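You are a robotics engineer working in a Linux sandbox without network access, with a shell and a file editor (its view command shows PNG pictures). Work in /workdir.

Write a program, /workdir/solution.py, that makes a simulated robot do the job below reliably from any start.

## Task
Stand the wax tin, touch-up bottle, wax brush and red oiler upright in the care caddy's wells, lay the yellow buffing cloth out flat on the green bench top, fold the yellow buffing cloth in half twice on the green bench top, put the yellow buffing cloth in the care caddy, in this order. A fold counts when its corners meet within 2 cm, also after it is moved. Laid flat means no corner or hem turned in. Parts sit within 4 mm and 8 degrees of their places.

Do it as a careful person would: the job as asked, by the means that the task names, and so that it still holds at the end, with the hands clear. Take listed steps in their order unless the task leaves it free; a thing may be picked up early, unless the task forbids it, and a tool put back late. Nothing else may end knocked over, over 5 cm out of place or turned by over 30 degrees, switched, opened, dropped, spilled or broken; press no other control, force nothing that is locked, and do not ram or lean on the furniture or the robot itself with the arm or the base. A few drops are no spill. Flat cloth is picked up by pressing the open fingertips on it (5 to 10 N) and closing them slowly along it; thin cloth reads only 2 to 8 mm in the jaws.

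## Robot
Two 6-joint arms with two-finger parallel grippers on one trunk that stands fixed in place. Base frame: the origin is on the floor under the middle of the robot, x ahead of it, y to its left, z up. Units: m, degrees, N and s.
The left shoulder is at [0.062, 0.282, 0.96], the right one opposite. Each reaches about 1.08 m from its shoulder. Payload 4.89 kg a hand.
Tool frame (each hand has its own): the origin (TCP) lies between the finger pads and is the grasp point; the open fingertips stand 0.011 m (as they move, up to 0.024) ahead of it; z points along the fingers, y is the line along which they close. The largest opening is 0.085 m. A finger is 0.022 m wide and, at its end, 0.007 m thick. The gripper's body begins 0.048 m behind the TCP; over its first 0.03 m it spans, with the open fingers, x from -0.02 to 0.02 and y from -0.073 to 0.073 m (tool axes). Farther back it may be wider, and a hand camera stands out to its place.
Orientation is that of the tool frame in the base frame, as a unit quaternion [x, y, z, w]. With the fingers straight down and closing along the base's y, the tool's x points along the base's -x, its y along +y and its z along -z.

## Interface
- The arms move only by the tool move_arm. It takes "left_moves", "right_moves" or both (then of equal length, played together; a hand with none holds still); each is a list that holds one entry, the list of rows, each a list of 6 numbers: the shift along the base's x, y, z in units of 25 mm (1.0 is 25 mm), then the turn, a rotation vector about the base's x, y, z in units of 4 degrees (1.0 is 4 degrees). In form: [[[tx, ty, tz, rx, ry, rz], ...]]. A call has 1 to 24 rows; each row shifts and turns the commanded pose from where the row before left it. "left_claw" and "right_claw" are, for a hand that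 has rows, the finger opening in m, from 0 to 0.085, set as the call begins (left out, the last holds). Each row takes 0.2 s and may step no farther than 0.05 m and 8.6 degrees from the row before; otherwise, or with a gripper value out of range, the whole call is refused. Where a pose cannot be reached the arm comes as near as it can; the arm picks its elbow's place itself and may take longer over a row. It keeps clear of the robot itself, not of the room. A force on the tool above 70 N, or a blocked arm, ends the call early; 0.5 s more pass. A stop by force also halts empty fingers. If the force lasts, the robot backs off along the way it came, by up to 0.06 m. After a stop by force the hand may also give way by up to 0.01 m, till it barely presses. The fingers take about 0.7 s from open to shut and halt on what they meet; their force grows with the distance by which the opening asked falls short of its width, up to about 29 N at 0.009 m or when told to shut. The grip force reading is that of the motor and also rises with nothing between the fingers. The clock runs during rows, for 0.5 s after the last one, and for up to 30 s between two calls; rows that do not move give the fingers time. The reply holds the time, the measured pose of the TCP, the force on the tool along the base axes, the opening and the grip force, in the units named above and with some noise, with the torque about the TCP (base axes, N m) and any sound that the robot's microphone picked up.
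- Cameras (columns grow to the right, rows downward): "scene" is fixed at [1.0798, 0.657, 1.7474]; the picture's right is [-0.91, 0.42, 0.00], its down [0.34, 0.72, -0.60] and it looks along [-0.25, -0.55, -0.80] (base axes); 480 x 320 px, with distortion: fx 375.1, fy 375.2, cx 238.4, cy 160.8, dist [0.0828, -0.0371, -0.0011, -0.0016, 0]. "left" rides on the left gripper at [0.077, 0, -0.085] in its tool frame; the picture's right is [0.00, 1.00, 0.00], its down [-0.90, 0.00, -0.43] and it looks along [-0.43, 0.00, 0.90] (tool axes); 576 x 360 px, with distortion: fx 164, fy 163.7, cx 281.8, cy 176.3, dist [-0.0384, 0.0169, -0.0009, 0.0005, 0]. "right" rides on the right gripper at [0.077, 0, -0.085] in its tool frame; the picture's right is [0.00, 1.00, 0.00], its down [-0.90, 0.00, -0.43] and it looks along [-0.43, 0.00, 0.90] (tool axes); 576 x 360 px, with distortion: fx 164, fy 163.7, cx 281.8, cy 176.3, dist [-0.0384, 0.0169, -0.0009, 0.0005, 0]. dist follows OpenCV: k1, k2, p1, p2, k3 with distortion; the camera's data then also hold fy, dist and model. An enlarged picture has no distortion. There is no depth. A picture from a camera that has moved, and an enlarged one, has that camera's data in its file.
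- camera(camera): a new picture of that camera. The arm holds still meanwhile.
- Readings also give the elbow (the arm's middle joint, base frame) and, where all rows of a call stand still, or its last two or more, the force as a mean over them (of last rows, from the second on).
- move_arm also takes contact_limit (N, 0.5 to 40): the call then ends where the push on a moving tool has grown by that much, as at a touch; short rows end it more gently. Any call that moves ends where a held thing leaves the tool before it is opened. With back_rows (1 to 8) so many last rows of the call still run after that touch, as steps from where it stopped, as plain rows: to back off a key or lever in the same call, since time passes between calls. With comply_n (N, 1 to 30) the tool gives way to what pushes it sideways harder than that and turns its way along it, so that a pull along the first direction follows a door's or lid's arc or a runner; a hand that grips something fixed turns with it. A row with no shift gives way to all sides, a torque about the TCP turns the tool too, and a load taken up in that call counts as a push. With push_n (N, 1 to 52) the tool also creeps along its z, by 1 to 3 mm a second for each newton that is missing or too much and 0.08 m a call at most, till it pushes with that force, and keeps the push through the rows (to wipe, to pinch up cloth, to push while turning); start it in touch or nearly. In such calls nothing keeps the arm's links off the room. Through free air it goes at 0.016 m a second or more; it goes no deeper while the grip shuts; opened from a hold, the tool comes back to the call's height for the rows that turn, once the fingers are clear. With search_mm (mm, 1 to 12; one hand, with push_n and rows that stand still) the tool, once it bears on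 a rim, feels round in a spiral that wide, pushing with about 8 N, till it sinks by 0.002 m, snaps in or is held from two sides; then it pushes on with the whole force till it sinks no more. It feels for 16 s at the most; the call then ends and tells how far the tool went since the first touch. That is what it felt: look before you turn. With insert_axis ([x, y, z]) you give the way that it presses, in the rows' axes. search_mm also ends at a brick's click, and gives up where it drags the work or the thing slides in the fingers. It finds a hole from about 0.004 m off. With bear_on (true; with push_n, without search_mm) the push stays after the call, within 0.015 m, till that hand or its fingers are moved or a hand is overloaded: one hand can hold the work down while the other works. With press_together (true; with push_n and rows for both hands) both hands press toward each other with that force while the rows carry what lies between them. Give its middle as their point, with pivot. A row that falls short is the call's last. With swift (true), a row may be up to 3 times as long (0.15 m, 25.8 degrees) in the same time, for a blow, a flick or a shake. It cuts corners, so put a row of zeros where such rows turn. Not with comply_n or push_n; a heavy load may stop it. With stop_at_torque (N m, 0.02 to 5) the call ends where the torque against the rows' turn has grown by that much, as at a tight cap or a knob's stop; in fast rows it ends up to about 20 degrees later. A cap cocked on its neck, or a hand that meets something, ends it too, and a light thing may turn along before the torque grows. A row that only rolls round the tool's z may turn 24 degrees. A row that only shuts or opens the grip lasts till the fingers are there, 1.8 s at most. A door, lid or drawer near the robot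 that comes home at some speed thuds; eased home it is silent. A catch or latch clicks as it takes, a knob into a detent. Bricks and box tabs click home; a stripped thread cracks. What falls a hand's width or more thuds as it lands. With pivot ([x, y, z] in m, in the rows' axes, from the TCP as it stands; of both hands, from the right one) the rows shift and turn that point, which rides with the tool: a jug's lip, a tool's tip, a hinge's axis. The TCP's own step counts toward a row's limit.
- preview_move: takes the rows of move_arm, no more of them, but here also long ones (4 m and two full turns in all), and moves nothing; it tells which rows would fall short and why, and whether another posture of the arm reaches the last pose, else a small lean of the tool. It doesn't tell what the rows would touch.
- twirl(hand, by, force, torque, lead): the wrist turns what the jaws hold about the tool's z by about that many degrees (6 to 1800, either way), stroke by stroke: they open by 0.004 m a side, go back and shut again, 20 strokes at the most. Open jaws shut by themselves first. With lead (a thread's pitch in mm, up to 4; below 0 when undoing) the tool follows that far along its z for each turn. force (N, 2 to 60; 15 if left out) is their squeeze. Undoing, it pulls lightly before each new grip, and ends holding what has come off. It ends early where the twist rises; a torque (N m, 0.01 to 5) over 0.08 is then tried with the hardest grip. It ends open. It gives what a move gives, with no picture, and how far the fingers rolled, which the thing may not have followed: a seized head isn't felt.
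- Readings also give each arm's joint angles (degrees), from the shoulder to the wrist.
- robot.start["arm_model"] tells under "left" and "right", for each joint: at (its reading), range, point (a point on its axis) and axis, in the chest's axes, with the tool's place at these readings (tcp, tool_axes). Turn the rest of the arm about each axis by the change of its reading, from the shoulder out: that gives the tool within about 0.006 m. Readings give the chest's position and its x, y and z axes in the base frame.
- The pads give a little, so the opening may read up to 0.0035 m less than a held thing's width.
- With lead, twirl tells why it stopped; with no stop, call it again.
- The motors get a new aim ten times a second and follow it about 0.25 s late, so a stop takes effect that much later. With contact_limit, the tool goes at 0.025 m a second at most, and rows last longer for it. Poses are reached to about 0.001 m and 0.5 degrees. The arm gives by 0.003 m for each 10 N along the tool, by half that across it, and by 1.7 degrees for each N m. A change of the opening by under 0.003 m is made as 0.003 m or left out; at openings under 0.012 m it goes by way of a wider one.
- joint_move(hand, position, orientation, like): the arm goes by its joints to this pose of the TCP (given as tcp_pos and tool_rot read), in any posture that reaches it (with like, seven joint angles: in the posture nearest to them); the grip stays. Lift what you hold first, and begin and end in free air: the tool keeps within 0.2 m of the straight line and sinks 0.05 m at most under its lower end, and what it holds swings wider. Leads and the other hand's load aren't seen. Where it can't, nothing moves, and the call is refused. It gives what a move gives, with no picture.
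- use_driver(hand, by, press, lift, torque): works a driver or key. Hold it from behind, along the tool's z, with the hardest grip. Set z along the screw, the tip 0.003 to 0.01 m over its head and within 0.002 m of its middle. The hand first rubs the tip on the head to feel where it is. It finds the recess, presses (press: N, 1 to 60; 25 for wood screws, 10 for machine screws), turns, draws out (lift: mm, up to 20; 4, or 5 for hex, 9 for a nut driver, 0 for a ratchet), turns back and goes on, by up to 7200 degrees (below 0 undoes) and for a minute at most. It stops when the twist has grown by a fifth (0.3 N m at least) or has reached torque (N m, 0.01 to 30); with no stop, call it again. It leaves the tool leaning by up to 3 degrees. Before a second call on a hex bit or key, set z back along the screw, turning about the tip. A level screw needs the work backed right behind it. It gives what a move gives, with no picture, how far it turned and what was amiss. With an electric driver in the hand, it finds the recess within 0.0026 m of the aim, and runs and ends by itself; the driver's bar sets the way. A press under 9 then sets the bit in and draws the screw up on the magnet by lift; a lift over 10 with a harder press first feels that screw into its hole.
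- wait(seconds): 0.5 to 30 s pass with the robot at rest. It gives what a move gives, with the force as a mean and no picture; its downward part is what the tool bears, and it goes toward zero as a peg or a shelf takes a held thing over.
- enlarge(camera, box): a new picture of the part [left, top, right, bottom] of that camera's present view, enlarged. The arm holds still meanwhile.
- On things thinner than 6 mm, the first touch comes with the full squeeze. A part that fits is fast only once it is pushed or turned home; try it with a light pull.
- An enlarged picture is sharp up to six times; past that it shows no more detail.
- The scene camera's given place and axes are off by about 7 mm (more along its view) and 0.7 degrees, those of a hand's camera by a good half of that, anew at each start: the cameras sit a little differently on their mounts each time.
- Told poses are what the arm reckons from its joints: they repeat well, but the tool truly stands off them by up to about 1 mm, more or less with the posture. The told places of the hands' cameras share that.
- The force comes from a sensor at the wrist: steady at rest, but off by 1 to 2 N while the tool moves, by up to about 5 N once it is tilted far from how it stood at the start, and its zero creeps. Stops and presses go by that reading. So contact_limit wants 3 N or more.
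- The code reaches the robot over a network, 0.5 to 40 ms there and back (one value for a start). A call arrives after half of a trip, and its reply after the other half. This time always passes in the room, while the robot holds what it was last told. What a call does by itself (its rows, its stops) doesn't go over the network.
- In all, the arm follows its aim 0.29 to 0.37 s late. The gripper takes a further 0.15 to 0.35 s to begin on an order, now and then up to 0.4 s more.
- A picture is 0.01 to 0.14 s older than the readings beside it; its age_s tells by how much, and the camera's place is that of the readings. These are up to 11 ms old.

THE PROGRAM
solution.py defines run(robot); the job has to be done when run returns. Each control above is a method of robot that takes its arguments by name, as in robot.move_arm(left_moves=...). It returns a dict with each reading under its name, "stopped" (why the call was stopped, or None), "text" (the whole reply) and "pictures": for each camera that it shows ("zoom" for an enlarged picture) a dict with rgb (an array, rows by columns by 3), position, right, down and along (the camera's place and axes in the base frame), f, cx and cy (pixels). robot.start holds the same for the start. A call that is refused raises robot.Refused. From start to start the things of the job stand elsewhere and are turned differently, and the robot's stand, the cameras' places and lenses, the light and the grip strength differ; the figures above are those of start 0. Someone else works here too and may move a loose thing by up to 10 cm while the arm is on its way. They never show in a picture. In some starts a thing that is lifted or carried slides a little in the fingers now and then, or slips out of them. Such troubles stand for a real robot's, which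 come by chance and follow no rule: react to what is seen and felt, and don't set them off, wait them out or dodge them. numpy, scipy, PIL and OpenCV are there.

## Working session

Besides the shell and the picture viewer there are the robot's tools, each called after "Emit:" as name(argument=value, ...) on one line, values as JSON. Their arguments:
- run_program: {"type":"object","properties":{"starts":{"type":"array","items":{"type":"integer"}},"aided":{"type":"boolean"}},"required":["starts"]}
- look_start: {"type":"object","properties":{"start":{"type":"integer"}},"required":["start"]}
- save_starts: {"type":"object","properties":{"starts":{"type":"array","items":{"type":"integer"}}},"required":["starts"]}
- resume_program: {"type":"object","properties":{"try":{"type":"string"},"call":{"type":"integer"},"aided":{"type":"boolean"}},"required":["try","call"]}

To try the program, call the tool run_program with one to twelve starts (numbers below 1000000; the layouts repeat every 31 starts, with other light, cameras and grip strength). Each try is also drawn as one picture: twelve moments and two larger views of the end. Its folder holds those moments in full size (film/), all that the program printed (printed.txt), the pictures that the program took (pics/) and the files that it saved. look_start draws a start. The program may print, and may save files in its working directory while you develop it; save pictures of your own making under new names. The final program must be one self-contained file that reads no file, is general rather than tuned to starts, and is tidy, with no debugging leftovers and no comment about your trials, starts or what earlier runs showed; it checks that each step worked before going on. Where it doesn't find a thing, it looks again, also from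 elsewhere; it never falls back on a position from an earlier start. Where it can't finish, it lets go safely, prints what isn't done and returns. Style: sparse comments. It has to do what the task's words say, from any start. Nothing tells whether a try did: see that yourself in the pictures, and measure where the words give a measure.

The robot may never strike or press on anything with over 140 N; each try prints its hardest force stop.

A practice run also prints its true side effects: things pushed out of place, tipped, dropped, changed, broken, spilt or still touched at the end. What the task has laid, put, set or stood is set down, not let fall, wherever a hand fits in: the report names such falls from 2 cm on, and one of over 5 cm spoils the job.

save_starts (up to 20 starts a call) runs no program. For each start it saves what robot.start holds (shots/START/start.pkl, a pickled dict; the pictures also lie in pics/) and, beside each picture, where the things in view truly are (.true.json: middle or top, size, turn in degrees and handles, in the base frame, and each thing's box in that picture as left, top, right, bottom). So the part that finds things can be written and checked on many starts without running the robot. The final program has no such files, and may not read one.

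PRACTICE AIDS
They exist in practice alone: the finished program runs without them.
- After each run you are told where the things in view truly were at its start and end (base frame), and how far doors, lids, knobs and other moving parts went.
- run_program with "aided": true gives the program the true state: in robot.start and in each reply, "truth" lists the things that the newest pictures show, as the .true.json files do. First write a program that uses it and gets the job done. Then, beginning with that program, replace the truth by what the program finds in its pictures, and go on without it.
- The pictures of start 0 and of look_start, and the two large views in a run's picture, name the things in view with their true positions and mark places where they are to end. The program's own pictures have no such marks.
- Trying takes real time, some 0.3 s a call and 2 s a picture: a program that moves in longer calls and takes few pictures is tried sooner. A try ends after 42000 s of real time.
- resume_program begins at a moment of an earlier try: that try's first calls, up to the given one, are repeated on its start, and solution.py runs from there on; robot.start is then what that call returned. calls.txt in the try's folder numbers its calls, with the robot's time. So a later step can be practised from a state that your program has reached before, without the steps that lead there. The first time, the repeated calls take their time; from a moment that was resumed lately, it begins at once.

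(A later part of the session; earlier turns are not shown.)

```bash
cd /workdir && mkdir -p dev && cat > dev/overview.py <<'E'
import json,pickle,numpy as np,cv2
ims=[]
for s in range(31):
    st=pickle.load(open(f'shots/{s}/start.pkl','rb'))
    T={}
    for c in ['scene','left','right']:
        for t in json.load(open(f'shots/{s}/pics/000_{c}.true.json'))['things']:
            T[(t['name'],'top' in t)]=t
    print('---',s,st['left_tcp_pos'],st['right_tcp_pos'],st['pictures']['scene']['position'],st['chest position'])
    for k,t in T.items():
        t=dict(t);t.pop('box',None);n=t.pop('name')
        if n.startswith('yellow'): print('  ',n,t['centre'],t['top_z'],t['own_corners'],t['lies_open'])
        else: print('  ',n,t.get('centre',t.get('top')),t['size'],t['yaw'],t.get('tilt'))
    im=st['pictures']['scene']['rgb'].copy()
    cv2.putText(im,str(s),(5,25),0,0.8,(255,0,0),2)
    ims.append(im)
ims.append(np.zeros_like(ims[0]))
for k in range(2):
    g=np.vstack([np.hstack(ims[k*16+r*4:k*16+r*4+4]) for r in range(4)])
    cv2.imwrite(f'dev/scenes{k}.png',g[...,::-1])
E
python3 dev/overview.py
```

```text
--- 0 [0.6365, 0.2945, 1.0296] [0.5547, -0.2171, 1.0269] [1.0798 0.657  1.7474] [-0.0001, 0.0001, 0.96]
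   care caddy [0.886, -0.219, 0.753] [0.224, 0.3, 0.026] 78.0 0
   small wax tin [0.764, -0.012, 0.76] [0.056, 0.056, 0.041] 125.0 0
   touch-up bottle [0.763, 0.406, 0.783] [0.036, 0.036, 0.086] -152.0 0
   wax brush [0.685, 0.385, 0.782] [0.027, 0.027, 0.083] -161.0 0
   red oiler [0.689, 0.136, 0.782] [0.022, 0.022, 0.084] -166.0 0
   yellow buffing cloth [0.849, 0.241, 0.761] 0.802 [[0.796, 0.24, 0.741], [0.845, 0.138, 0.742], [0.79, 0.226, 0.768], [0.847, 0.356, 0.741]] 0.17
   green bench top [0.92, -0.025, 0.74] [1.02, 0.63] -90.0 None
   care caddy [0.923, -0.227, 0.746] [0.212, 0.212] 78.0 None
   model drawer [0.704, 0.645, 0.765] [0.092, 0.092, 0.05] -93.0 0
--- 1 [0.6392, 0.4211, 1.026] [0.5333, -0.1719, 0.9868] [0.9413 0.7582 1.6707] [-0.0001, 0.0001, 0.9602]
   care caddy [0.899, -0.243, 0.753] [0.224, 0.3, 0.026] -41.0 0
   small wax tin [0.706, 0.372, 0.76] [0.056, 0.056, 0.041] -111.0 0
   touch-up bottle [0.931, 0.128, 0.783] [0.036, 0.036, 0.086] -175.0 0
   wax brush [0.674, 0.093, 0.782] [0.027, 0.027, 0.083] -123.0 0
   red oiler [0.726, 0.442, 0.782] [0.022, 0.022, 0.084] -68.0 0
   yellow buffing cloth [0.917, 0.307, 0.764] 0.824 [[0.859, 0.296, 0.741], [0.928, 0.248, 0.741], [0.883, 0.258, 0.755], [0.86, 0.393, 0.741]] 0.16
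   green bench top [0.92, -0.025, 0.74] [1.02, 0.63] -90.0 None
   care caddy [0.874, -0.271, 0.746] [0.212, 0.212] -41.0 None
   model drawer [0.704, 0.775, 0.765] [0.092, 0.092, 0.05] -88.0 0
   bed slat [0.89, 0.67, 0.753] [0.016, 0.165, 0.007] -90.0 0
--- 2 [0.5518, 0.2478, 1.0121] [0.5345, -0.1692, 1.0081] [0.9399 0.8659 2.0229] [0.0001, -0.0001, 0.9602]
   care caddy [0.898, -0.289, 0.753] [0.224, 0.3, 0.026] -176.0 0
   small wax tin [0.77, 0.172, 0.76] [0.056, 0.056, 0.041] -16.0 0
   touch-up bottle [0.805, 0.313, 0.783] [0.036, 0.036, 0.086] 62.0 0
   wax brush [0.696, 0.331, 0.782] [0.027, 0.027, 0.083] 71.0 0
   red oiler [0.745, 0.038, 0.782] [0.022, 0.022, 0.084] -161.0 0
   yellow buffing cloth [0.931, 0.253, 0.764] 0.814 [[0.882, 0.244, 0.741], [0.97, 0.16, 0.741], [0.882, 0.232, 0.783], [0.891, 0.342, 0.741]] 0.15
   green bench top [0.97, -0.075, 0.74] [1.02, 0.63] -90.0 None
   care caddy [0.895, -0.251, 0.746] [0.212, 0.212] -176.0 None
--- 3 [0.5662, 0.2036, 0.9805] [0.6196, -0.2203, 1.0388] [0.857  0.6249 1.7352] [-0.0, -0.0, 0.9599]
   care caddy [0.815, -0.25, 0.753] [0.224, 0.3, 0.026] -145.0 0
   small wax tin [0.67, 0.159, 0.76] [0.056, 0.056, 0.041] -170.0 0
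   touch-up bottle [0.708, 0.278, 0.783] [0.036, 0.036, 0.086] 1.0 0
   wax brush [0.761, 0.132, 0.782] [0.027, 0.027, 0.083] 140.0 0
   red oiler [0.625, -0.032, 0.782] [0.022, 0.022, 0.084] -84.0 0
   yellow buffing cloth [0.904, 0.194, 0.765] 0.809 [[0.852, 0.199, 0.741], [0.899, 0.082, 0.743], [0.844, 0.18, 0.766], [0.879, 0.253, 0.741]] 0.16
   green bench top [0.92, -0.125, 0.74] [1.02, 0.63] -90.0 None
   care caddy [0.793, -0.219, 0.746] [0.212, 0.212] -145.0 None
   model drawer [0.704, 0.545, 0.765] [0.092, 0.092, 0.05] -93.0 0
--- 4 [0.6483, 0.207, 1.0112] [0.5264, -0.2801, 1.036] [1.1082 0.6661 1.6423] [0.0002, -0.0, 0.96]
   care caddy [0.907, -0.239, 0.753] [0.224, 0.3, 0.026] 84.0 0
   small wax tin [0.866, 0.034, 0.76] [0.056, 0.056, 0.041] -78.0 0
   touch-up bottle [0.736, 0.057, 0.783] [0.036, 0.036, 0.086] -45.0 0
   wax brush [0.808, -0.069, 0.782] [0.027, 0.027, 0.083] -64.0 0
   red oiler [0.703, 0.127, 0.782] [0.022, 0.022, 0.084] -77.0 0
   yellow buffing cloth [0.917, 0.206, 0.766] 0.813 [[0.867, 0.201, 0.741], [0.934, 0.109, 0.741], [0.868, 0.174, 0.769], [0.877, 0.253, 0.741]] 0.16
   green bench top [0.92, -0.125, 0.74] [1.02, 0.63] -90.0 None
   care caddy [0.944, -0.243, 0.746] [0.212, 0.212] 84.0 None
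   model drawer [0.704, 0.545, 0.765] [0.092, 0.092, 0.05] -93.0 0
--- 5 [0.6392, 0.189, 1.0887] [0.5188, -0.2116, 1.0508] [0.9641 0.8108 1.5014] [0.0001, -0.0001, 0.9602]
   care caddy [0.835, -0.256, 0.753] [0.224, 0.3, 0.026] 152.0 0
   small wax tin [0.703, 0.012, 0.76] [0.056, 0.056, 0.041] -43.0 0
   touch-up bottle [0.707, 0.132, 0.783] [0.036, 0.036, 0.086] -105.0 0
   wax brush [0.822, -0.011, 0.782] [0.027, 0.027, 0.083] -139.0 0
   red oiler [0.649, 0.114, 0.782] [0.022, 0.022, 0.084] -96.0 0
   yellow buffing cloth [0.925, 0.228, 0.765] 0.807 [[0.864, 0.237, 0.741], [0.91, 0.132, 0.741], [0.86, 0.193, 0.768], [0.96, 0.331, 0.741]] 0.16
   green bench top [0.92, -0.125, 0.74] [1.02, 0.63] -90.0 None
   care caddy [0.853, -0.223, 0.746] [0.212, 0.212] 152.0 None
--- 6 [0.6127, 0.24, 1.0117] [0.6227, -0.2384, 1.0641] [1.1163 0.781  1.5166] [-0.0001, 0.0, 0.9601]
   care caddy [0.856, -0.24, 0.753] [0.224, 0.3, 0.026] 152.0 0
   small wax tin [0.75, 0.026, 0.76] [0.056, 0.056, 0.041] -52.0 0
   touch-up bottle [0.649, -0.04, 0.783] [0.036, 0.036, 0.086] 78.0 0
   wax brush [0.717, 0.256, 0.782] [0.027, 0.027, 0.083] 127.0 0
   red oiler [0.712, 0.106, 0.782] [0.022, 0.022, 0.084] -29.0 0
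   yellow buffing cloth [0.918, 0.22, 0.761] 0.806 [[0.855, 0.235, 0.741], [0.872, 0.13, 0.741], [0.864, 0.193, 0.782], [0.98, 0.361, 0.741]] 0.18
   green bench top [0.92, -0.125, 0.74] [1.02, 0.63] -90.0 None
   care caddy [0.873, -0.206, 0.746] [0.212, 0.212] 152.0 None
   model drawer [0.704, 0.545, 0.765] [0.092, 0.092, 0.05] -93.0 0
--- 7 [0.5689, 0.1937, 1.0402] [0.5262, -0.3325, 1.0042] [0.819  0.7534 1.5605] [-0.0001, -0.0001, 0.96]
   care caddy [0.902, -0.366, 0.753] [0.224, 0.3, 0.026] -139.0 0
   small wax tin [0.737, -0.128, 0.76] [0.056, 0.056, 0.041] 108.0 0
   touch-up bottle [0.808, -0.035, 0.783] [0.036, 0.036, 0.086] -115.0 0
   wax brush [0.718, 0.319, 0.782] [0.027, 0.027, 0.083] -100.0 0
   red oiler [0.718, -0.02, 0.782] [0.022, 0.022, 0.084] 44.0 0
   yellow buffing cloth [0.917, 0.23, 0.762] 0.801 [[0.866, 0.207, 0.741], [0.964, 0.136, 0.741], [0.895, 0.173, 0.775], [0.867, 0.287, 0.741]] 0.17
   green bench top [0.92, -0.125, 0.74] [1.02, 0.63] -90.0 None
   care caddy [0.877, -0.337, 0.746] [0.212, 0.212] -139.0 None
--- 8 [0.6029, 0.2108, 0.9847] [0.556, -0.2542, 1.0652] [0.7675 0.994  1.861 ] [0.0002, 0.0001, 0.9598]
   care caddy [0.904, -0.382, 0.753] [0.224, 0.3, 0.026] -30.0 0
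   small wax tin [0.738, 0.075, 0.76] [0.056, 0.056, 0.041] -47.0 0
   touch-up bottle [0.687, -0.059, 0.783] [0.036, 0.036, 0.086] -9.0 0
   wax brush [0.745, 0.168, 0.782] [0.027, 0.027, 0.083] 21.0 0
   red oiler [0.765, 0.29, 0.782] [0.022, 0.022, 0.084] -106.0 0
   yellow buffing cloth [0.926, 0.154, 0.763] 0.814 [[0.876, 0.126, 0.741], [0.973, 0.063, 0.741], [0.899, 0.126, 0.797], [0.869, 0.274, 0.741]] 0.2
   green bench top [0.92, -0.125, 0.74] [1.02, 0.63] -90.0 None
   care caddy [0.885, -0.415, 0.746] [0.212, 0.212] -30.0 None
   model drawer [0.704, 0.545, 0.765] [0.092, 0.092, 0.05] -93.0 0
--- 9 [0.6792, 0.3855, 0.9941] [0.5874, -0.2822, 1.0009] [1.1257 0.5238 1.7626] [-0.0, 0.0001, 0.96]
   care caddy [0.933, -0.214, 0.753] [0.224, 0.3, 0.026] 37.0 0
   small wax tin [0.722, 0.098, 0.76] [0.056, 0.056, 0.041] 61.0 0
   touch-up bottle [0.762, 0.314, 0.783] [0.036, 0.036, 0.086] 17.0 0
   wax brush [0.701, -0.064, 0.782] [0.027, 0.027, 0.083] 42.0 0
   red oiler [0.691, 0.215, 0.782] [0.022, 0.022, 0.084] 10.0 0
   yellow buffing cloth [0.894, 0.184, 0.764] 0.818 [[0.834, 0.174, 0.741], [0.879, 0.087, 0.741], [0.845, 0.163, 0.775], [0.899, 0.312, 0.741]] 0.18
   green bench top [0.92, -0.125, 0.74] [1.02, 0.63] -90.0 None
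   care caddy [0.956, -0.244, 0.746] [0.212, 0.212] 37.0 None
   model drawer [0.704, 0.675, 0.765] [0.092, 0.092, 0.05] -88.0 0
   bed slat [0.89, 0.652, 0.753] [0.016, 0.165, 0.007] -90.0 0
   slat rest [0.89, 0.59, 0.745] [0.236, 0.11, 0.01] -90.0 0
--- 10 [0.599, 0.25, 1.0276] [0.538, -0.3055, 1.0676] [1.0234 0.8998 1.9254] [0.0, -0.0001, 0.9601]
   care caddy [0.831, -0.372, 0.753] [0.224, 0.3, 0.026] -36.0 0
   small wax tin [0.846, 0.018, 0.76] [0.056, 0.056, 0.041] -49.0 0
   touch-up bottle [0.757, 0.028, 0.783] [0.036, 0.036, 0.086] -37.0 0
   wax brush [0.759, 0.363, 0.782] [0.027, 0.027, 0.083] -8.0 0
   red oiler [0.767, 0.174, 0.782] [0.022, 0.022, 0.084] -37.0 0
   yellow buffing cloth [0.907, 0.193, 0.765] 0.826 [[0.851, 0.197, 0.741], [0.902, 0.104, 0.741], [0.864, 0.191, 0.786], [0.911, 0.332, 0.745]] 0.17
   green bench top [0.92, -0.125, 0.74] [1.02, 0.63] -90.0 None
   care caddy [0.808, -0.402, 0.746] [0.212, 0.212] -36.0 None
   model drawer [0.704, 0.545, 0.765] [0.092, 0.092, 0.05] -93.0 0
--- 11 [0.6395, 0.2457, 0.9858] [0.5184, -0.2142, 1.0011] [0.9854 1.1188 1.732 ] [0.0, 0.0001, 0.9599]
   care caddy [0.868, -0.242, 0.753] [0.224, 0.3, 0.026] 89.0 0
   small wax tin [0.826, -0.013, 0.76] [0.056, 0.056, 0.041] -117.0 0
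   touch-up bottle [0.738, 0.192, 0.783] [0.036, 0.036, 0.086] 128.0 0
   wax brush [0.691, -0.019, 0.782] [0.027, 0.027, 0.083] -140.0 0
   red oiler [0.652, 0.28, 0.782] [0.022, 0.022, 0.084] -151.0 0
   yellow buffing cloth [0.895, 0.303, 0.762] 0.805 [[0.836, 0.298, 0.741], [0.887, 0.195, 0.741], [0.844, 0.275, 0.769], [0.878, 0.447, 0.741]] 0.17
   green bench top [0.92, -0.075, 0.74] [1.02, 0.63] -90.0 None
   care caddy [0.906, -0.242, 0.746] [0.212, 0.212] 89.0 None
   model drawer [0.704, 0.595, 0.765] [0.092, 0.092, 0.05] -93.0 0
   bed slat [0.89, 0.538, 0.753] [0.016, 0.165, 0.007] -90.0 0
--- 12 [0.6768, 0.2544, 1.0633] [0.535, -0.1681, 1.0418] [1.1191 0.6572 1.6586] [-0.0, 0.0001, 0.9601]
   care caddy [0.832, -0.276, 0.753] [0.224, 0.3, 0.026] 90.0 0
   small wax tin [0.759, 0.349, 0.76] [0.056, 0.056, 0.041] 11.0 0
   touch-up bottle [0.695, 0.1, 0.783] [0.036, 0.036, 0.086] 85.0 0
   wax brush [0.646, 0.299, 0.782] [0.027, 0.027, 0.083] -101.0 0
   red oiler [0.856, 0.054, 0.782] [0.022, 0.022, 0.084] -167.0 0
   yellow buffing cloth [0.909, 0.189, 0.762] 0.8 [[0.855, 0.174, 0.741], [0.949, 0.091, 0.741], [0.87, 0.139, 0.778], [0.866, 0.309, 0.741]] 0.18
   green bench top [0.92, -0.125, 0.74] [1.02, 0.63] -90.0 None
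   care caddy [0.87, -0.276, 0.746] [0.212, 0.212] 90.0 None
   model drawer [0.704, 0.545, 0.765] [0.092, 0.092, 0.05] -93.0 0
   bed slat [0.89, 0.488, 0.753] [0.016, 0.165, 0.007] -90.0 0
--- 13 [0.5529, 0.2288, 0.9972] [0.5763, -0.1792, 1.0371] [0.7474 0.5726 1.7692] [-0.0001, 0.0001, 0.9599]
   care caddy [0.817, -0.195, 0.753] [0.224, 0.3, 0.026] 131.0 0
   small wax tin [0.734, 0.127, 0.76] [0.056, 0.056, 0.041] -34.0 0
   touch-up bottle [0.721, 0.038, 0.783] [0.036, 0.036, 0.086] -175.0 0
   wax brush [0.851, 0.054, 0.782] [0.027, 0.027, 0.083] 114.0 0
   red oiler [0.763, 0.254, 0.782] [0.022, 0.022, 0.084] 47.0 0
   yellow buffing cloth [0.91, 0.214, 0.763] 0.805 [[0.853, 0.205, 0.741], [0.927, 0.114, 0.744], [0.871, 0.175, 0.781], [0.887, 0.33, 0.742]] 0.17
   green bench top [0.92, -0.125, 0.74] [1.02, 0.63] -90.0 None
   care caddy [0.846, -0.17, 0.746] [0.212, 0.212] 131.0 None
   model drawer [0.704, 0.545, 0.765] [0.092, 0.092, 0.05] -93.0 0
--- 14 [0.5368, 0.161, 1.081] [0.6451, -0.3963, 0.9911] [1.0523 0.5522 1.7741] [0.0001, 0.0, 0.96]
   care caddy [0.832, -0.354, 0.753] [0.224, 0.3, 0.026] -119.0 0
   small wax tin [0.792, -0.115, 0.76] [0.056, 0.056, 0.041] -56.0 0
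   touch-up bottle [0.699, -0.078, 0.783] [0.036, 0.036, 0.086] -128.0 0
   wax brush [0.782, 0.05, 0.782] [0.027, 0.027, 0.083] 86.0 0
   red oiler [0.786, 0.26, 0.782] [0.022, 0.022, 0.084] 74.0 0
   yellow buffing cloth [0.918, 0.18, 0.764] 0.808 [[0.876, 0.187, 0.741], [0.917, 0.08, 0.741], [0.866, 0.148, 0.766], [0.898, 0.266, 0.744]] 0.15
   green bench top [0.92, -0.125, 0.74] [1.02, 0.63] -90.0 None
   care caddy [0.799, -0.336, 0.746] [0.212, 0.212] -119.0 None
--- 15 [0.5291, 0.1847, 1.0686] [0.579, -0.2739, 1.0093] [0.7669 0.6282 1.7044] [0.0001, 0.0001, 0.96]
   care caddy [0.861, -0.429, 0.753] [0.224, 0.3, 0.026] -37.0 0
   small wax tin [0.86, -0.17, 0.76] [0.056, 0.056, 0.041] 70.0 0
   touch-up bottle [0.76, 0.156, 0.783] [0.036, 0.036, 0.086] -45.0 0
   wax brush [0.7, -0.121, 0.782] [0.027, 0.027, 0.083] 146.0 0
   red oiler [0.665, 0.299, 0.782] [0.022, 0.022, 0.084] 167.0 0
   yellow buffing cloth [0.936, 0.175, 0.765] 0.806 [[0.895, 0.17, 0.741], [0.932, 0.072, 0.741], [0.884, 0.139, 0.762], [0.913, 0.256, 0.741]] 0.16
   green bench top [0.92, -0.125, 0.74] [1.02, 0.63] -90.0 None
   care caddy [0.838, -0.459, 0.746] [0.212, 0.212] -37.0 None
--- 16 [0.5366, 0.1624, 1.0097] [0.635, -0.3646, 1.0017] [0.4481 0.3546 1.8162] [0.0001, -0.0001, 0.96]
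   care caddy [0.932, -0.419, 0.753] [0.224, 0.3, 0.026] 113.0 0
   small wax tin [0.698, -0.165, 0.76] [0.056, 0.056, 0.041] -55.0 0
   touch-up bottle [0.742, 0.36, 0.783] [0.036, 0.036, 0.086] 56.0 0
   wax brush [0.643, 0.26, 0.782] [0.027, 0.027, 0.083] -170.0 0
   red oiler [0.755, 0.22, 0.782] [0.022, 0.022, 0.084] -10.0 0
   yellow buffing cloth [0.889, 0.203, 0.766] 0.82 [[0.824, 0.195, 0.741], [0.891, 0.103, 0.741], [0.843, 0.183, 0.771], [0.859, 0.303, 0.741]] 0.16
   green bench top [0.92, -0.125, 0.74] [1.02, 0.63] -90.0 None
   care caddy [0.967, -0.404, 0.746] [0.212, 0.212] 113.0 None
--- 17 [0.5825, 0.2555, 1.0076] [0.6932, -0.3761, 0.9999] [0.9087 0.5284 1.7745] [0.0, 0.0001, 0.9599]
   care caddy [0.89, -0.252, 0.753] [0.224, 0.3, 0.026] -89.0 0
   small wax tin [0.648, -0.071, 0.76] [0.056, 0.056, 0.041] -40.0 0
   touch-up bottle [0.825, -0.062, 0.783] [0.036, 0.036, 0.086] -91.0 0
   wax brush [0.746, -0.075, 0.782] [0.027, 0.027, 0.083] -94.0 0
   red oiler [0.685, 0.309, 0.782] [0.022, 0.022, 0.084] -77.0 0
   yellow buffing cloth [0.904, 0.139, 0.762] 0.802 [[0.872, 0.147, 0.741], [0.926, 0.049, 0.741], [0.868, 0.122, 0.756], [0.864, 0.209, 0.746]] 0.17
   green bench top [0.92, -0.125, 0.74] [1.02, 0.63] -90.0 None
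   care caddy [0.852, -0.252, 0.746] [0.212, 0.212] -89.0 None
   model drawer [0.704, 0.546, 0.765] [0.092, 0.092, 0.05] -93.0 0
--- 18 [0.5118, 0.2285, 1.0629] [0.5213, -0.2055, 1.0312] [0.8285 0.6603 1.7022] [-0.0003, 0.0001, 0.9598]
   care caddy [0.847, -0.395, 0.753] [0.224, 0.3, 0.026] 133.0 0
   small wax tin [0.88, -0.025, 0.76] [0.056, 0.056, 0.041] 170.0 0
   touch-up bottle [0.705, -0.035, 0.783] [0.036, 0.036, 0.086] 72.0 0
   wax brush [0.679, 0.321, 0.782] [0.027, 0.027, 0.083] 65.0 0
   red oiler [0.746, 0.161, 0.782] [0.022, 0.022, 0.084] -6.0 0
   yellow buffing cloth [0.823, 0.239, 0.763] 0.806 [[0.752, 0.214, 0.741], [0.835, 0.15, 0.741], [0.823, 0.174, 0.778], [0.805, 0.37, 0.741]] 0.19
   green bench top [0.92, -0.125, 0.74] [1.02, 0.63] -90.0 None
   care caddy [0.875, -0.369, 0.746] [0.212, 0.212] 133.0 None
--- 19 [0.5395, 0.1528, 1.0847] [0.5614, -0.2712, 1.08] [1.0934 0.8856 1.9173] [-0.0, -0.0001, 0.9602]
   care caddy [0.947, -0.358, 0.753] [0.224, 0.3, 0.026] 164.0 0
   small wax tin [0.71, -0.165, 0.76] [0.056, 0.056, 0.041] -71.0 0
   touch-up bottle [0.83, -0.086, 0.783] [0.036, 0.036, 0.086] 26.0 0
   wax brush [0.73, 0.232, 0.782] [0.027, 0.027, 0.083] -140.0 0
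   red oiler [0.743, 0.287, 0.782] [0.022, 0.022, 0.084] -67.0 0
   yellow buffing cloth [0.897, 0.164, 0.763] 0.807 [[0.844, 0.163, 0.741], [0.893, 0.059, 0.741], [0.843, 0.109, 0.764], [0.879, 0.271, 0.741]] 0.17
   green bench top [0.92, -0.125, 0.74] [1.02, 0.63] -90.0 None
   care caddy [0.957, -0.321, 0.746] [0.212, 0.212] 164.0 None
--- 20 [0.5733, 0.2867, 1.0698] [0.5147, -0.222, 1.0746] [1.0614 0.8415 1.512 ] [0.0, -0.0, 0.96]
   care caddy [0.916, -0.217, 0.753] [0.224, 0.3, 0.026] 143.0 0
   small wax tin [0.741, 0.021, 0.76] [0.056, 0.056, 0.041] 6.0 0
   touch-up bottle [0.685, 0.181, 0.783] [0.036, 0.036, 0.086] 95.0 0
   wax brush [0.779, 0.101, 0.782] [0.027, 0.027, 0.083] -126.0 0
   red oiler [0.678, 0.296, 0.782] [0.022, 0.022, 0.084] 26.0 0
   yellow buffing cloth [0.826, 0.278, 0.764] 0.806 [[0.756, 0.277, 0.741], [0.798, 0.184, 0.741], [0.761, 0.255, 0.766], [0.907, 0.399, 0.742]] 0.17
   green bench top [0.92, -0.075, 0.74] [1.02, 0.63] -90.0 None
   care caddy [0.939, -0.186, 0.746] [0.212, 0.212] 143.0 None
--- 21 [0.678, 0.2674, 1.0629] [0.6755, -0.3486, 0.9981] [0.8834 0.6592 1.7023] [0.0001, 0.0, 0.96]
   care caddy [0.866, -0.306, 0.753] [0.224, 0.3, 0.026] 89.0 0
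   small wax tin [0.613, 0.134, 0.76] [0.056, 0.056, 0.041] 114.0 0
   touch-up bottle [0.707, -0.128, 0.783] [0.036, 0.036, 0.086] 67.0 0
   wax brush [0.638, 0.309, 0.782] [0.027, 0.027, 0.083] -77.0 0
   red oiler [0.738, 0.296, 0.782] [0.022, 0.022, 0.084] -101.0 0
   yellow buffing cloth [0.89, 0.15, 0.763] 0.823 [[0.846, 0.152, 0.741], [0.903, 0.053, 0.743], [0.853, 0.161, 0.768], [0.926, 0.287, 0.741]] 0.18
   green bench top [0.92, -0.125, 0.74] [1.02, 0.63] -90.0 None
   care caddy [0.904, -0.306, 0.746] [0.212, 0.212] 89.0 None
   model drawer [0.704, 0.546, 0.765] [0.092, 0.092, 0.05] -93.0 0
   bed slat [0.89, 0.488, 0.753] [0.016, 0.165, 0.007] -90.0 0
--- 22 [0.541, 0.1461, 1.0618] [0.69, -0.3712, 1.0478] [0.6644 0.9664 1.8965] [-0.0, -0.0001, 0.96]
   care caddy [0.93, -0.376, 0.753] [0.224, 0.3, 0.026] 9.0 0
   small wax tin [0.853, -0.122, 0.76] [0.056, 0.056, 0.041] -27.0 0
   touch-up bottle [0.657, -0.01, 0.783] [0.036, 0.036, 0.086] -74.0 0
   wax brush [0.786, -0.008, 0.782] [0.027, 0.027, 0.083] -133.0 0
   red oiler [0.798, 0.095, 0.782] [0.022, 0.022, 0.084] 92.0 0
   yellow buffing cloth [0.879, 0.166, 0.761] 0.802 [[0.815, 0.143, 0.741], [0.896, 0.077, 0.741], [0.837, 0.112, 0.781], [0.906, 0.279, 0.741]] 0.19
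   green bench top [0.92, -0.125, 0.74] [1.02, 0.63] -90.0 None
   care caddy [0.937, -0.413, 0.746] [0.212, 0.212] 9.0 None
--- 23 [0.6592, 0.242, 1.0791] [0.5258, -0.1943, 1.0359] [0.8777 0.667  1.6947] [0.0001, 0.0003, 0.9601]
   care caddy [0.858, -0.409, 0.753] [0.224, 0.3, 0.026] 48.0 0
   small wax tin [0.787, -0.063, 0.76] [0.056, 0.056, 0.041] 105.0 0
   touch-up bottle [0.706, 0.361, 0.783] [0.036, 0.036, 0.086] -179.0 0
   wax brush [0.747, 0.159, 0.782] [0.027, 0.027, 0.083] 96.0 0
   red oiler [0.634, 0.255, 0.782] [0.022, 0.022, 0.084] -99.0 0
   yellow buffing cloth [0.881, 0.215, 0.76] 0.802 [[0.84, 0.235, 0.741], [0.868, 0.11, 0.741], [0.819, 0.204, 0.769], [0.907, 0.345, 0.741]] 0.18
   green bench top [0.92, -0.125, 0.74] [1.02, 0.63] -90.0 None
   care caddy [0.886, -0.434, 0.746] [0.212, 0.212] 48.0 None
   model drawer [0.704, 0.545, 0.765] [0.092, 0.092, 0.05] -93.0 0
--- 24 [0.5991, 0.2415, 1.0731] [0.5455, -0.2487, 1.0828] [0.949  0.5381 1.8129] [0.0, 0.0, 0.9601]
   care caddy [0.913, -0.2, 0.753] [0.224, 0.3, 0.026] -165.0 0
   small wax tin [0.665, 0.113, 0.76] [0.056, 0.056, 0.041] 129.0 0
   touch-up bottle [0.67, 0.25, 0.783] [0.036, 0.036, 0.086] 52.0 0
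   wax brush [0.766, 0.138, 0.782] [0.027, 0.027, 0.083] 97.0 0
   red oiler [0.797, 0.246, 0.782] [0.022, 0.022, 0.084] -83.0 0
   yellow buffing cloth [0.939, 0.159, 0.767] 0.82 [[0.893, 0.172, 0.741], [0.944, 0.061, 0.745], [0.885, 0.148, 0.765], [0.928, 0.244, 0.741]] 0.15
   green bench top [0.92, -0.125, 0.74] [1.02, 0.63] -90.0 None
   care caddy [0.904, -0.163, 0.746] [0.212, 0.212] -165.0 None
--- 25 [0.5784, 0.1962, 1.0458] [0.7238, -0.2747, 0.9931] [0.7368 0.8343 1.5691] [-0.0001, 0.0, 0.9598]
   care caddy [0.815, -0.224, 0.753] [0.224, 0.3, 0.026] 157.0 0
   small wax tin [0.722, 0.184, 0.76] [0.056, 0.056, 0.041] -19.0 0
   touch-up bottle [0.665, 0.057, 0.783] [0.036, 0.036, 0.086] 21.0 0
   wax brush [0.866, 0.037, 0.782] [0.027, 0.027, 0.083] 126.0 0
   red oiler [0.868, 0.089, 0.782] [0.022, 0.022, 0.084] -111.0 0
   yellow buffing cloth [0.909, 0.227, 0.765] 0.807 [[0.855, 0.21, 0.741], [0.916, 0.138, 0.741], [0.877, 0.21, 0.794], [0.929, 0.374, 0.741]] 0.19
   green bench top [0.92, -0.075, 0.74] [1.02, 0.63] -90.0 None
   care caddy [0.83, -0.189, 0.746] [0.212, 0.212] 157.0 None
--- 26 [0.5331, 0.2741, 1.0124] [0.5887, -0.2642, 1.0361] [0.816  0.7814 1.5343] [0.0, -0.0, 0.96]
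   care caddy [0.927, -0.242, 0.753] [0.224, 0.3, 0.026] -145.0 0
   small wax tin [0.731, 0.22, 0.76] [0.056, 0.056, 0.041] -93.0 0
   touch-up bottle [0.748, 0.038, 0.783] [0.036, 0.036, 0.086] 25.0 0
   wax brush [0.658, 0.296, 0.782] [0.027, 0.027, 0.083] 138.0 0
   red oiler [0.735, 0.118, 0.782] [0.022, 0.022, 0.084] 61.0 0
   yellow buffing cloth [0.897, 0.19, 0.764] 0.811 [[0.833, 0.183, 0.741], [0.918, 0.088, 0.741], [0.862, 0.189, 0.787], [0.865, 0.264, 0.741]] 0.16
   green bench top [0.92, -0.125, 0.74] [1.02, 0.63] -90.0 None
   care caddy [0.906, -0.211, 0.746] [0.212, 0.212] -145.0 None
   model drawer [0.704, 0.545, 0.765] [0.092, 0.092, 0.05] -93.0 0
--- 27 [0.5442, 0.1357, 1.0509] [0.6084, -0.2656, 1.0833] [1.0461 1.1146 1.6333] [-0.0001, -0.0002, 0.9601]
   care caddy [0.806, -0.357, 0.753] [0.224, 0.3, 0.026] -104.0 0
   small wax tin [0.822, -0.093, 0.76] [0.056, 0.056, 0.041] 13.0 0
   touch-up bottle [0.774, 0.188, 0.783] [0.036, 0.036, 0.086] 59.0 0
   wax brush [0.851, 0.023, 0.782] [0.027, 0.027, 0.083] -12.0 0
   red oiler [0.894, -0.078, 0.782] [0.022, 0.022, 0.084] -155.0 0
   yellow buffing cloth [0.905, 0.187, 0.762] 0.804 [[0.848, 0.184, 0.741], [0.898, 0.104, 0.741], [0.845, 0.149, 0.759], [0.899, 0.318, 0.741]] 0.18
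   green bench top [0.92, -0.125, 0.74] [1.02, 0.63] -90.0 None
   care caddy [0.769, -0.348, 0.746] [0.212, 0.212] -104.0 None
--- 28 [0.5469, 0.2295, 1.0642] [0.6204, -0.2498, 1.0019] [0.5225 1.0122 1.7603] [-0.0001, 0.0, 0.96]
   care caddy [0.889, -0.24, 0.753] [0.224, 0.3, 0.026] -41.0 0
   small wax tin [0.748, 0.093, 0.76] [0.056, 0.056, 0.041] 116.0 0
   touch-up bottle [0.726, 0.216, 0.783] [0.036, 0.036, 0.086] -99.0 0
   wax brush [0.633, 0.047, 0.782] [0.027, 0.027, 0.083] 17.0 0
   red oiler [0.722, 0.01, 0.782] [0.022, 0.022, 0.084] -148.0 0
   yellow buffing cloth [0.858, 0.183, 0.763] 0.806 [[0.796, 0.191, 0.741], [0.819, 0.065, 0.741], [0.789, 0.155, 0.765], [0.873, 0.263, 0.741]] 0.19
   green bench top [0.92, -0.125, 0.74] [1.02, 0.63] -90.0 None
   care caddy [0.865, -0.269, 0.746] [0.212, 0.212] -41.0 None
--- 29 [0.5989, 0.2497, 0.9881] [0.6336, -0.2983, 1.0428] [0.8618 0.5451 1.8031] [0.0, -0.0, 0.9601]
   care caddy [0.904, -0.241, 0.753] [0.224, 0.3, 0.026] -97.0 0
   small wax tin [0.812, -0.055, 0.76] [0.056, 0.056, 0.041] -9.0 0
   touch-up bottle [0.754, 0.195, 0.783] [0.036, 0.036, 0.086] 133.0 0
   wax brush [0.833, 0.262, 0.782] [0.027, 0.027, 0.083] 75.0 0
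   red oiler [0.736, 0.06, 0.782] [0.022, 0.022, 0.084] -143.0 0
   yellow buffing cloth [0.961, 0.194, 0.763] 0.803 [[0.91, 0.17, 0.741], [1.007, 0.081, 0.744], [0.921, 0.134, 0.773], [0.95, 0.251, 0.741]] 0.18
   green bench top [0.97, -0.125, 0.74] [1.02, 0.63] -90.0 None
   care caddy [0.866, -0.236, 0.746] [0.212, 0.212] -97.0 None
   model drawer [0.754, 0.546, 0.765] [0.092, 0.092, 0.05] -93.0 0
--- 30 [0.6127, 0.1748, 0.989] [0.6599, -0.2808, 1.0318] [0.8805 0.6653 1.6608] [0.0, -0.0, 0.96]
   care caddy [0.829, -0.332, 0.753] [0.224, 0.3, 0.026] -29.0 0
   small wax tin [0.846, -0.087, 0.76] [0.056, 0.056, 0.041] 117.0 0
   touch-up bottle [0.795, 0.013, 0.783] [0.036, 0.036, 0.086] 115.0 0
   wax brush [0.709, 0.055, 0.782] [0.027, 0.027, 0.083] 119.0 0
   red oiler [0.771, 0.176, 0.782] [0.022, 0.022, 0.084] 118.0 0
   yellow buffing cloth [0.887, 0.212, 0.758] 0.792 [[0.822, 0.218, 0.741], [0.869, 0.118, 0.741], [0.891, 0.209, 0.777], [0.896, 0.335, 0.76]] 0.22
   green bench top [0.92, -0.125, 0.74] [1.02, 0.63] -90.0 None
   care caddy [0.81, -0.365, 0.746] [0.212, 0.212] -29.0 None
   model drawer [0.704, 0.545, 0.765] [0.092, 0.092, 0.05] -93.0 0
```

View /workdir/dev/scenes0.png

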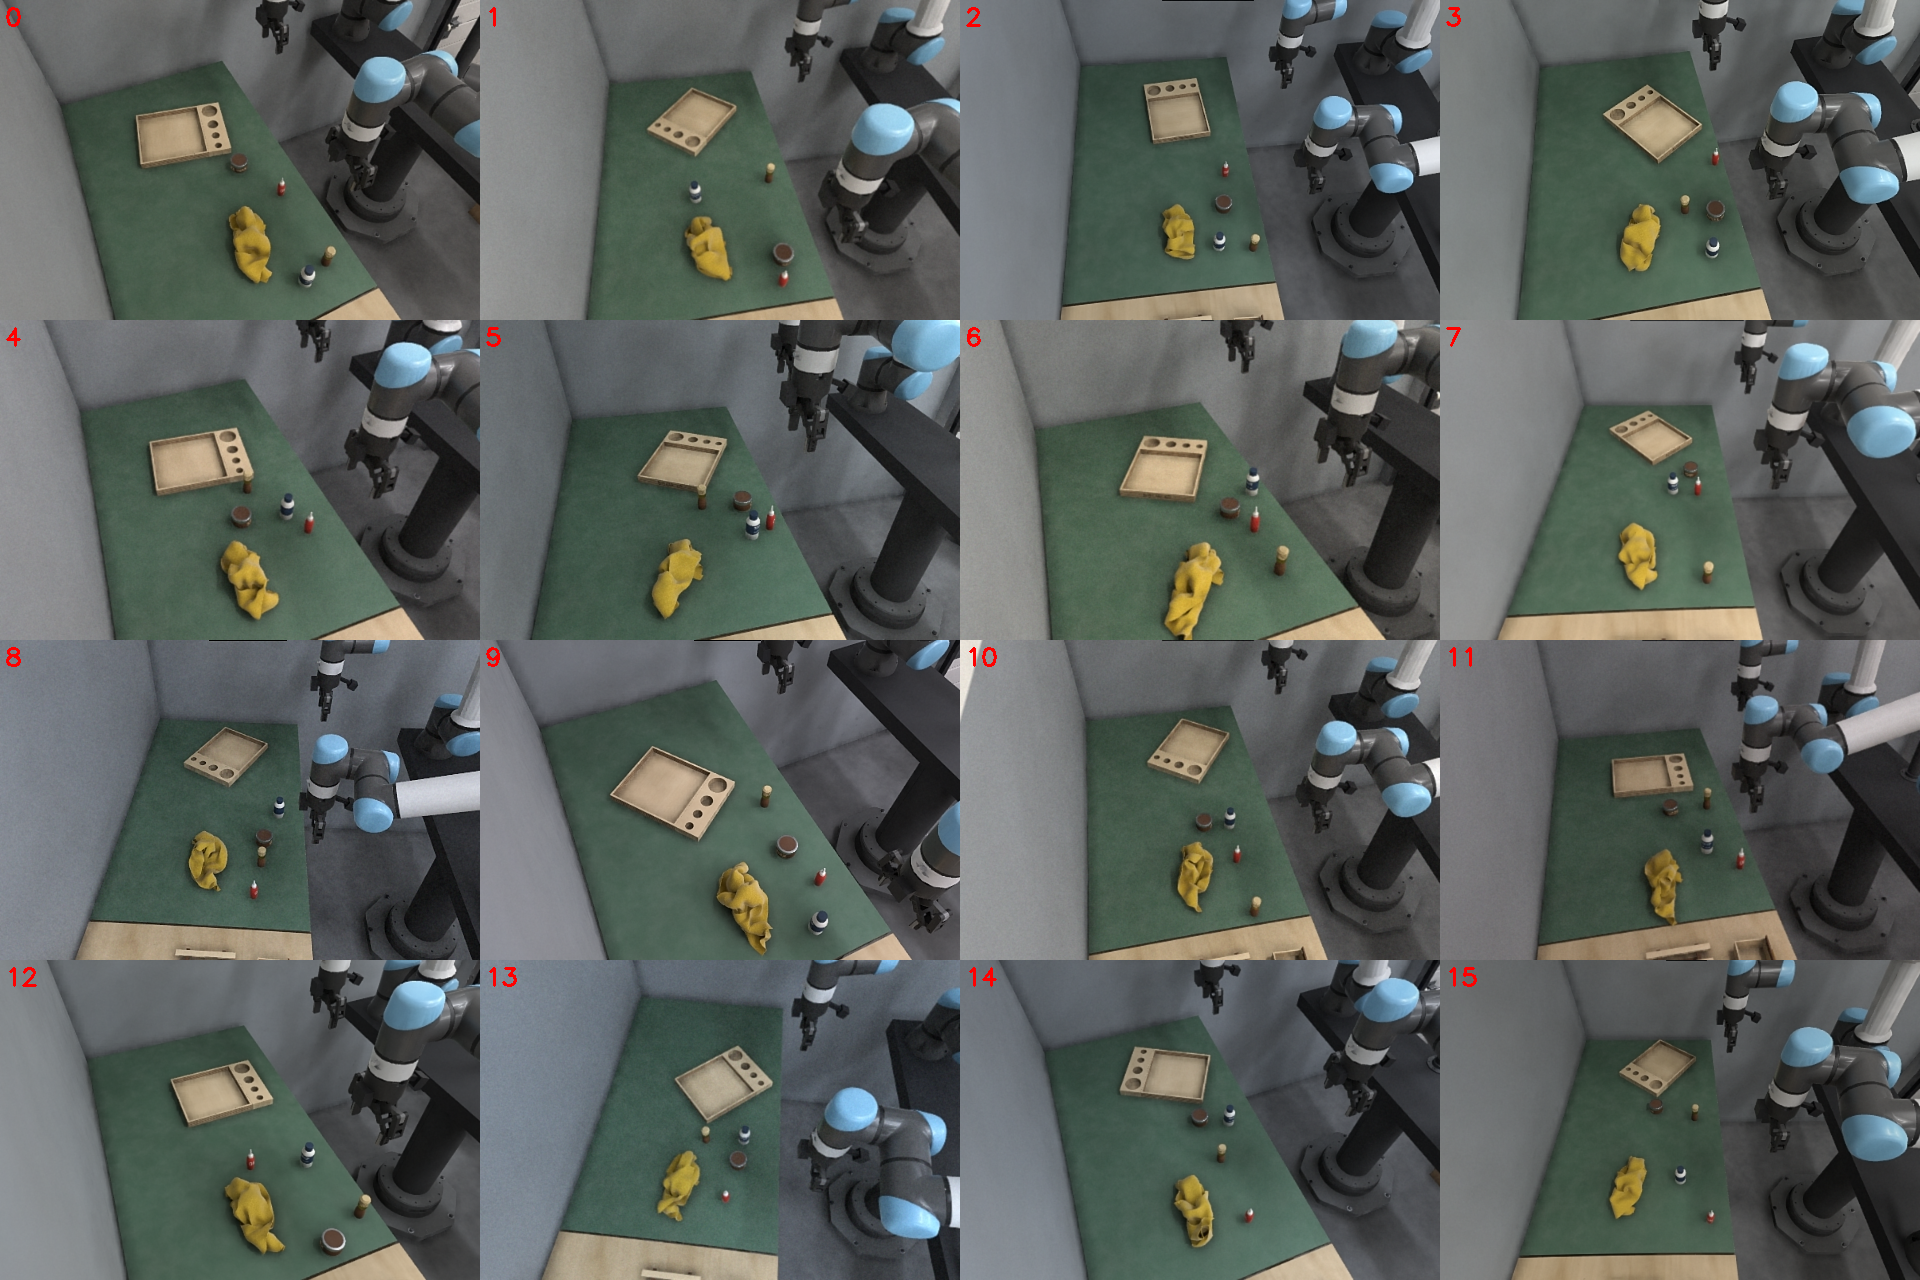

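View /workdir/dev/scenes1.png

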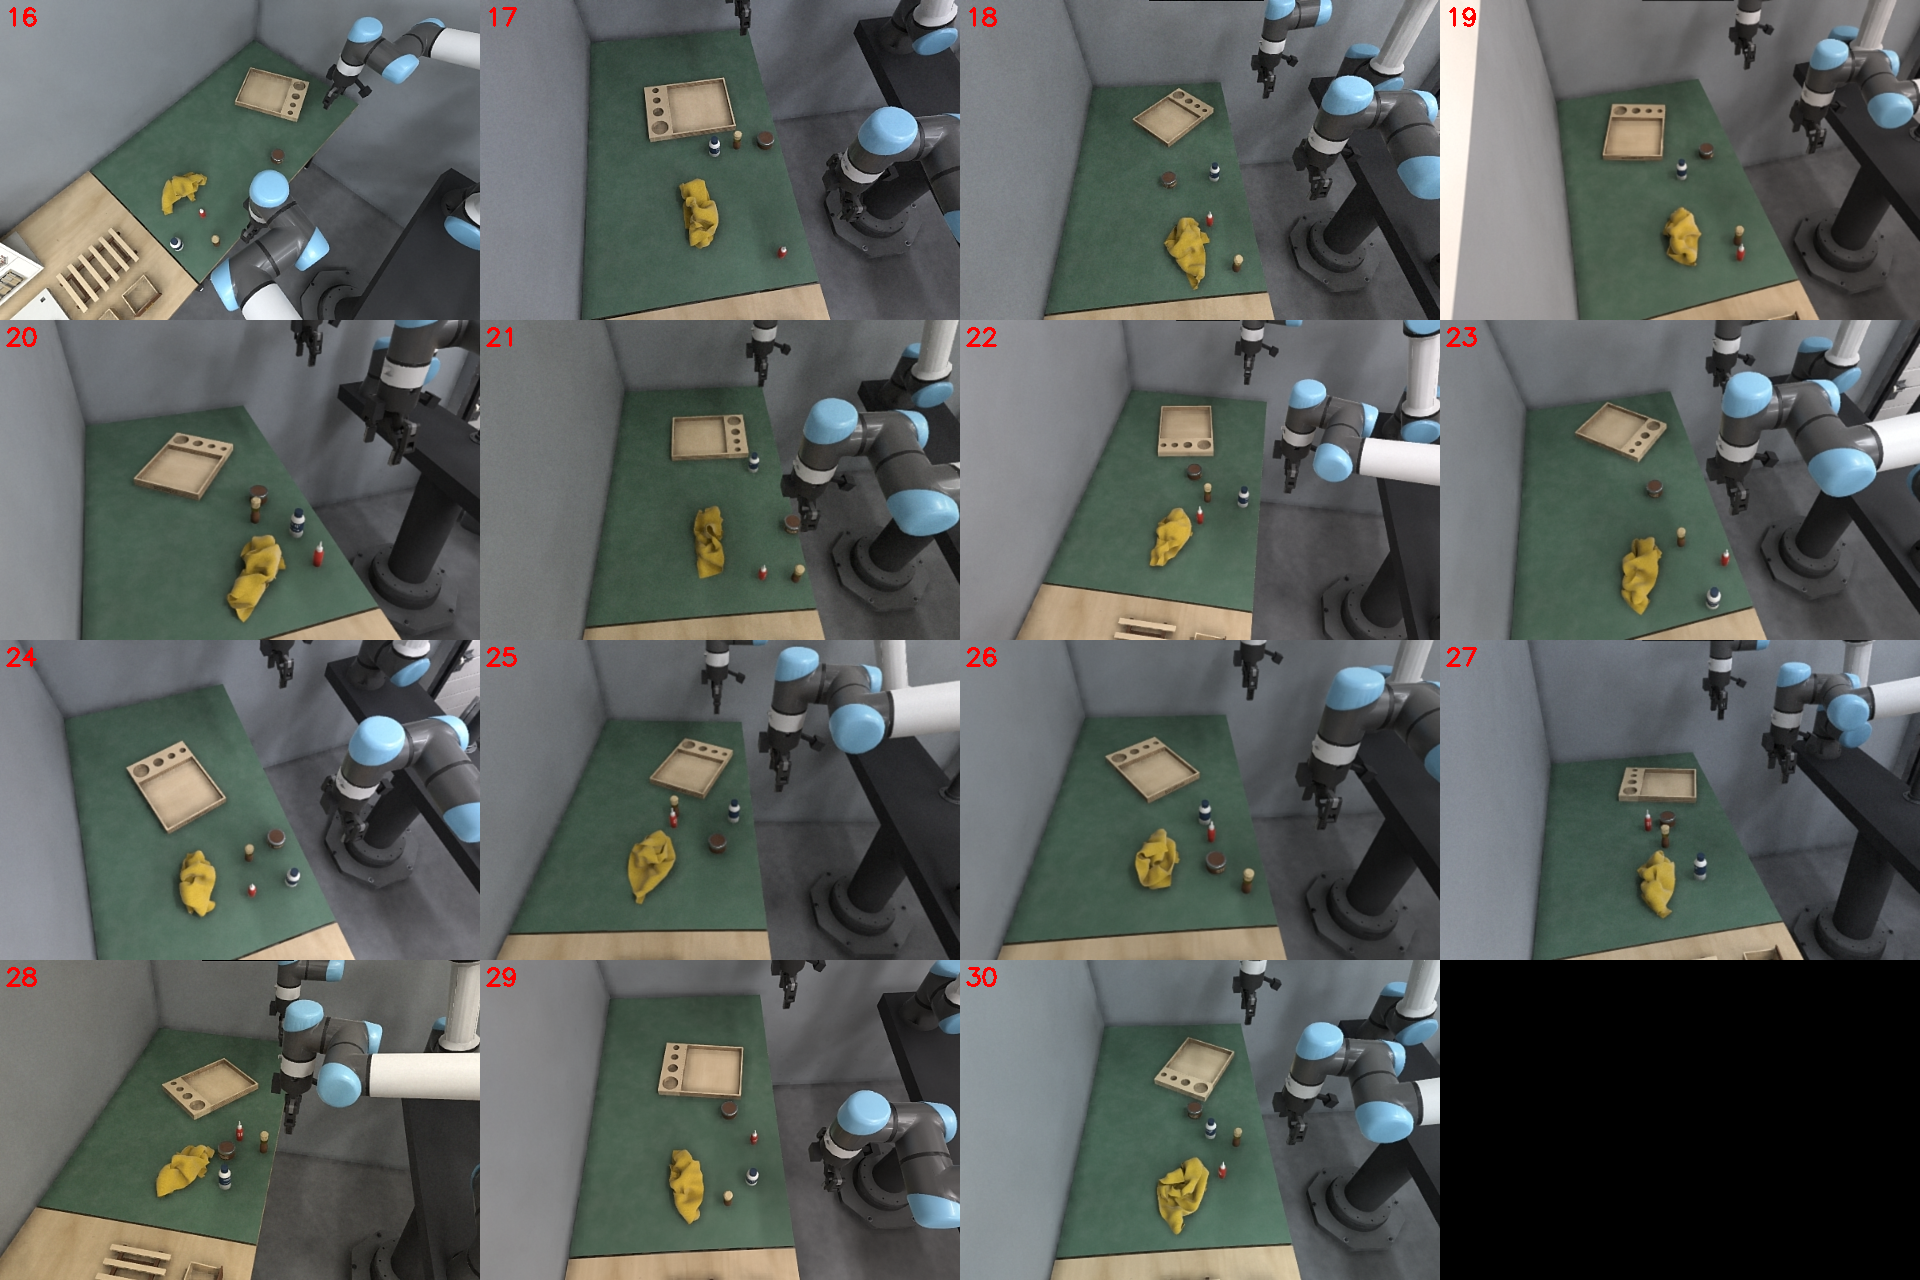

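```bash
cd /workdir && cat > solution.py <<'E'
import numpy as np, time, pickle
from scipy.spatial.transform import Rotation as Ro
def run(robot):
    print([a for a in dir(robot) if not a.startswith('_')])
    print(robot.start.get('truth'))
    t=time.time()
    r=robot.move_arm(left_moves=[[[1,0,0,0,0,0]]*6],right_moves=[[[1,0,0,0,0,0]]*6])
    print(time.time()-t, r.keys(), list(r['pictures'].keys()) if 'pictures' in r else None); print(r['text'])
    for box in ([215,195,305,295],[130,95,250,175],[290,235,350,295],[220,140,300,200]):
        t=time.time()
        r=robot.enlarge(camera='scene',box=box)
        print(time.time()-t, r['text'], {k:{a:(b if a!='rgb' else b.shape) for a,b in p.items()} for k,p in r['pictures'].items()})
    t=time.time()
    r=robot.camera(camera='left'); print(time.time()-t, r['text'], r.keys())
    r=robot.camera(camera='right')
    r=robot.enlarge(camera='right',box=[200,90,380,240])
    print({k:{a:(b if a!='rgb' else b.shape) for a,b in p.items()} for k,p in r['pictures'].items()})
    r=robot.enlarge(camera='left',box=[200,90,380,240])
    r=robot.enlarge(camera='left',box=[0,0,576,360])
    print({k:{a:(b if a!='rgb' else b.shape) for a,b in p.items()} for k,p in r['pictures'].items()})
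    r=robot.preview_move(left_moves=[[[4,0,0,0,0,0],[4,0,0,0,0,0],[4,0,0,0,0,0],[4,0,0,0,0,0]]])
    print(r)
    t=time.time()
    r=robot.wait(seconds=5); print(time.time()-t, r['text'])
E
```

```text
(no output)
```

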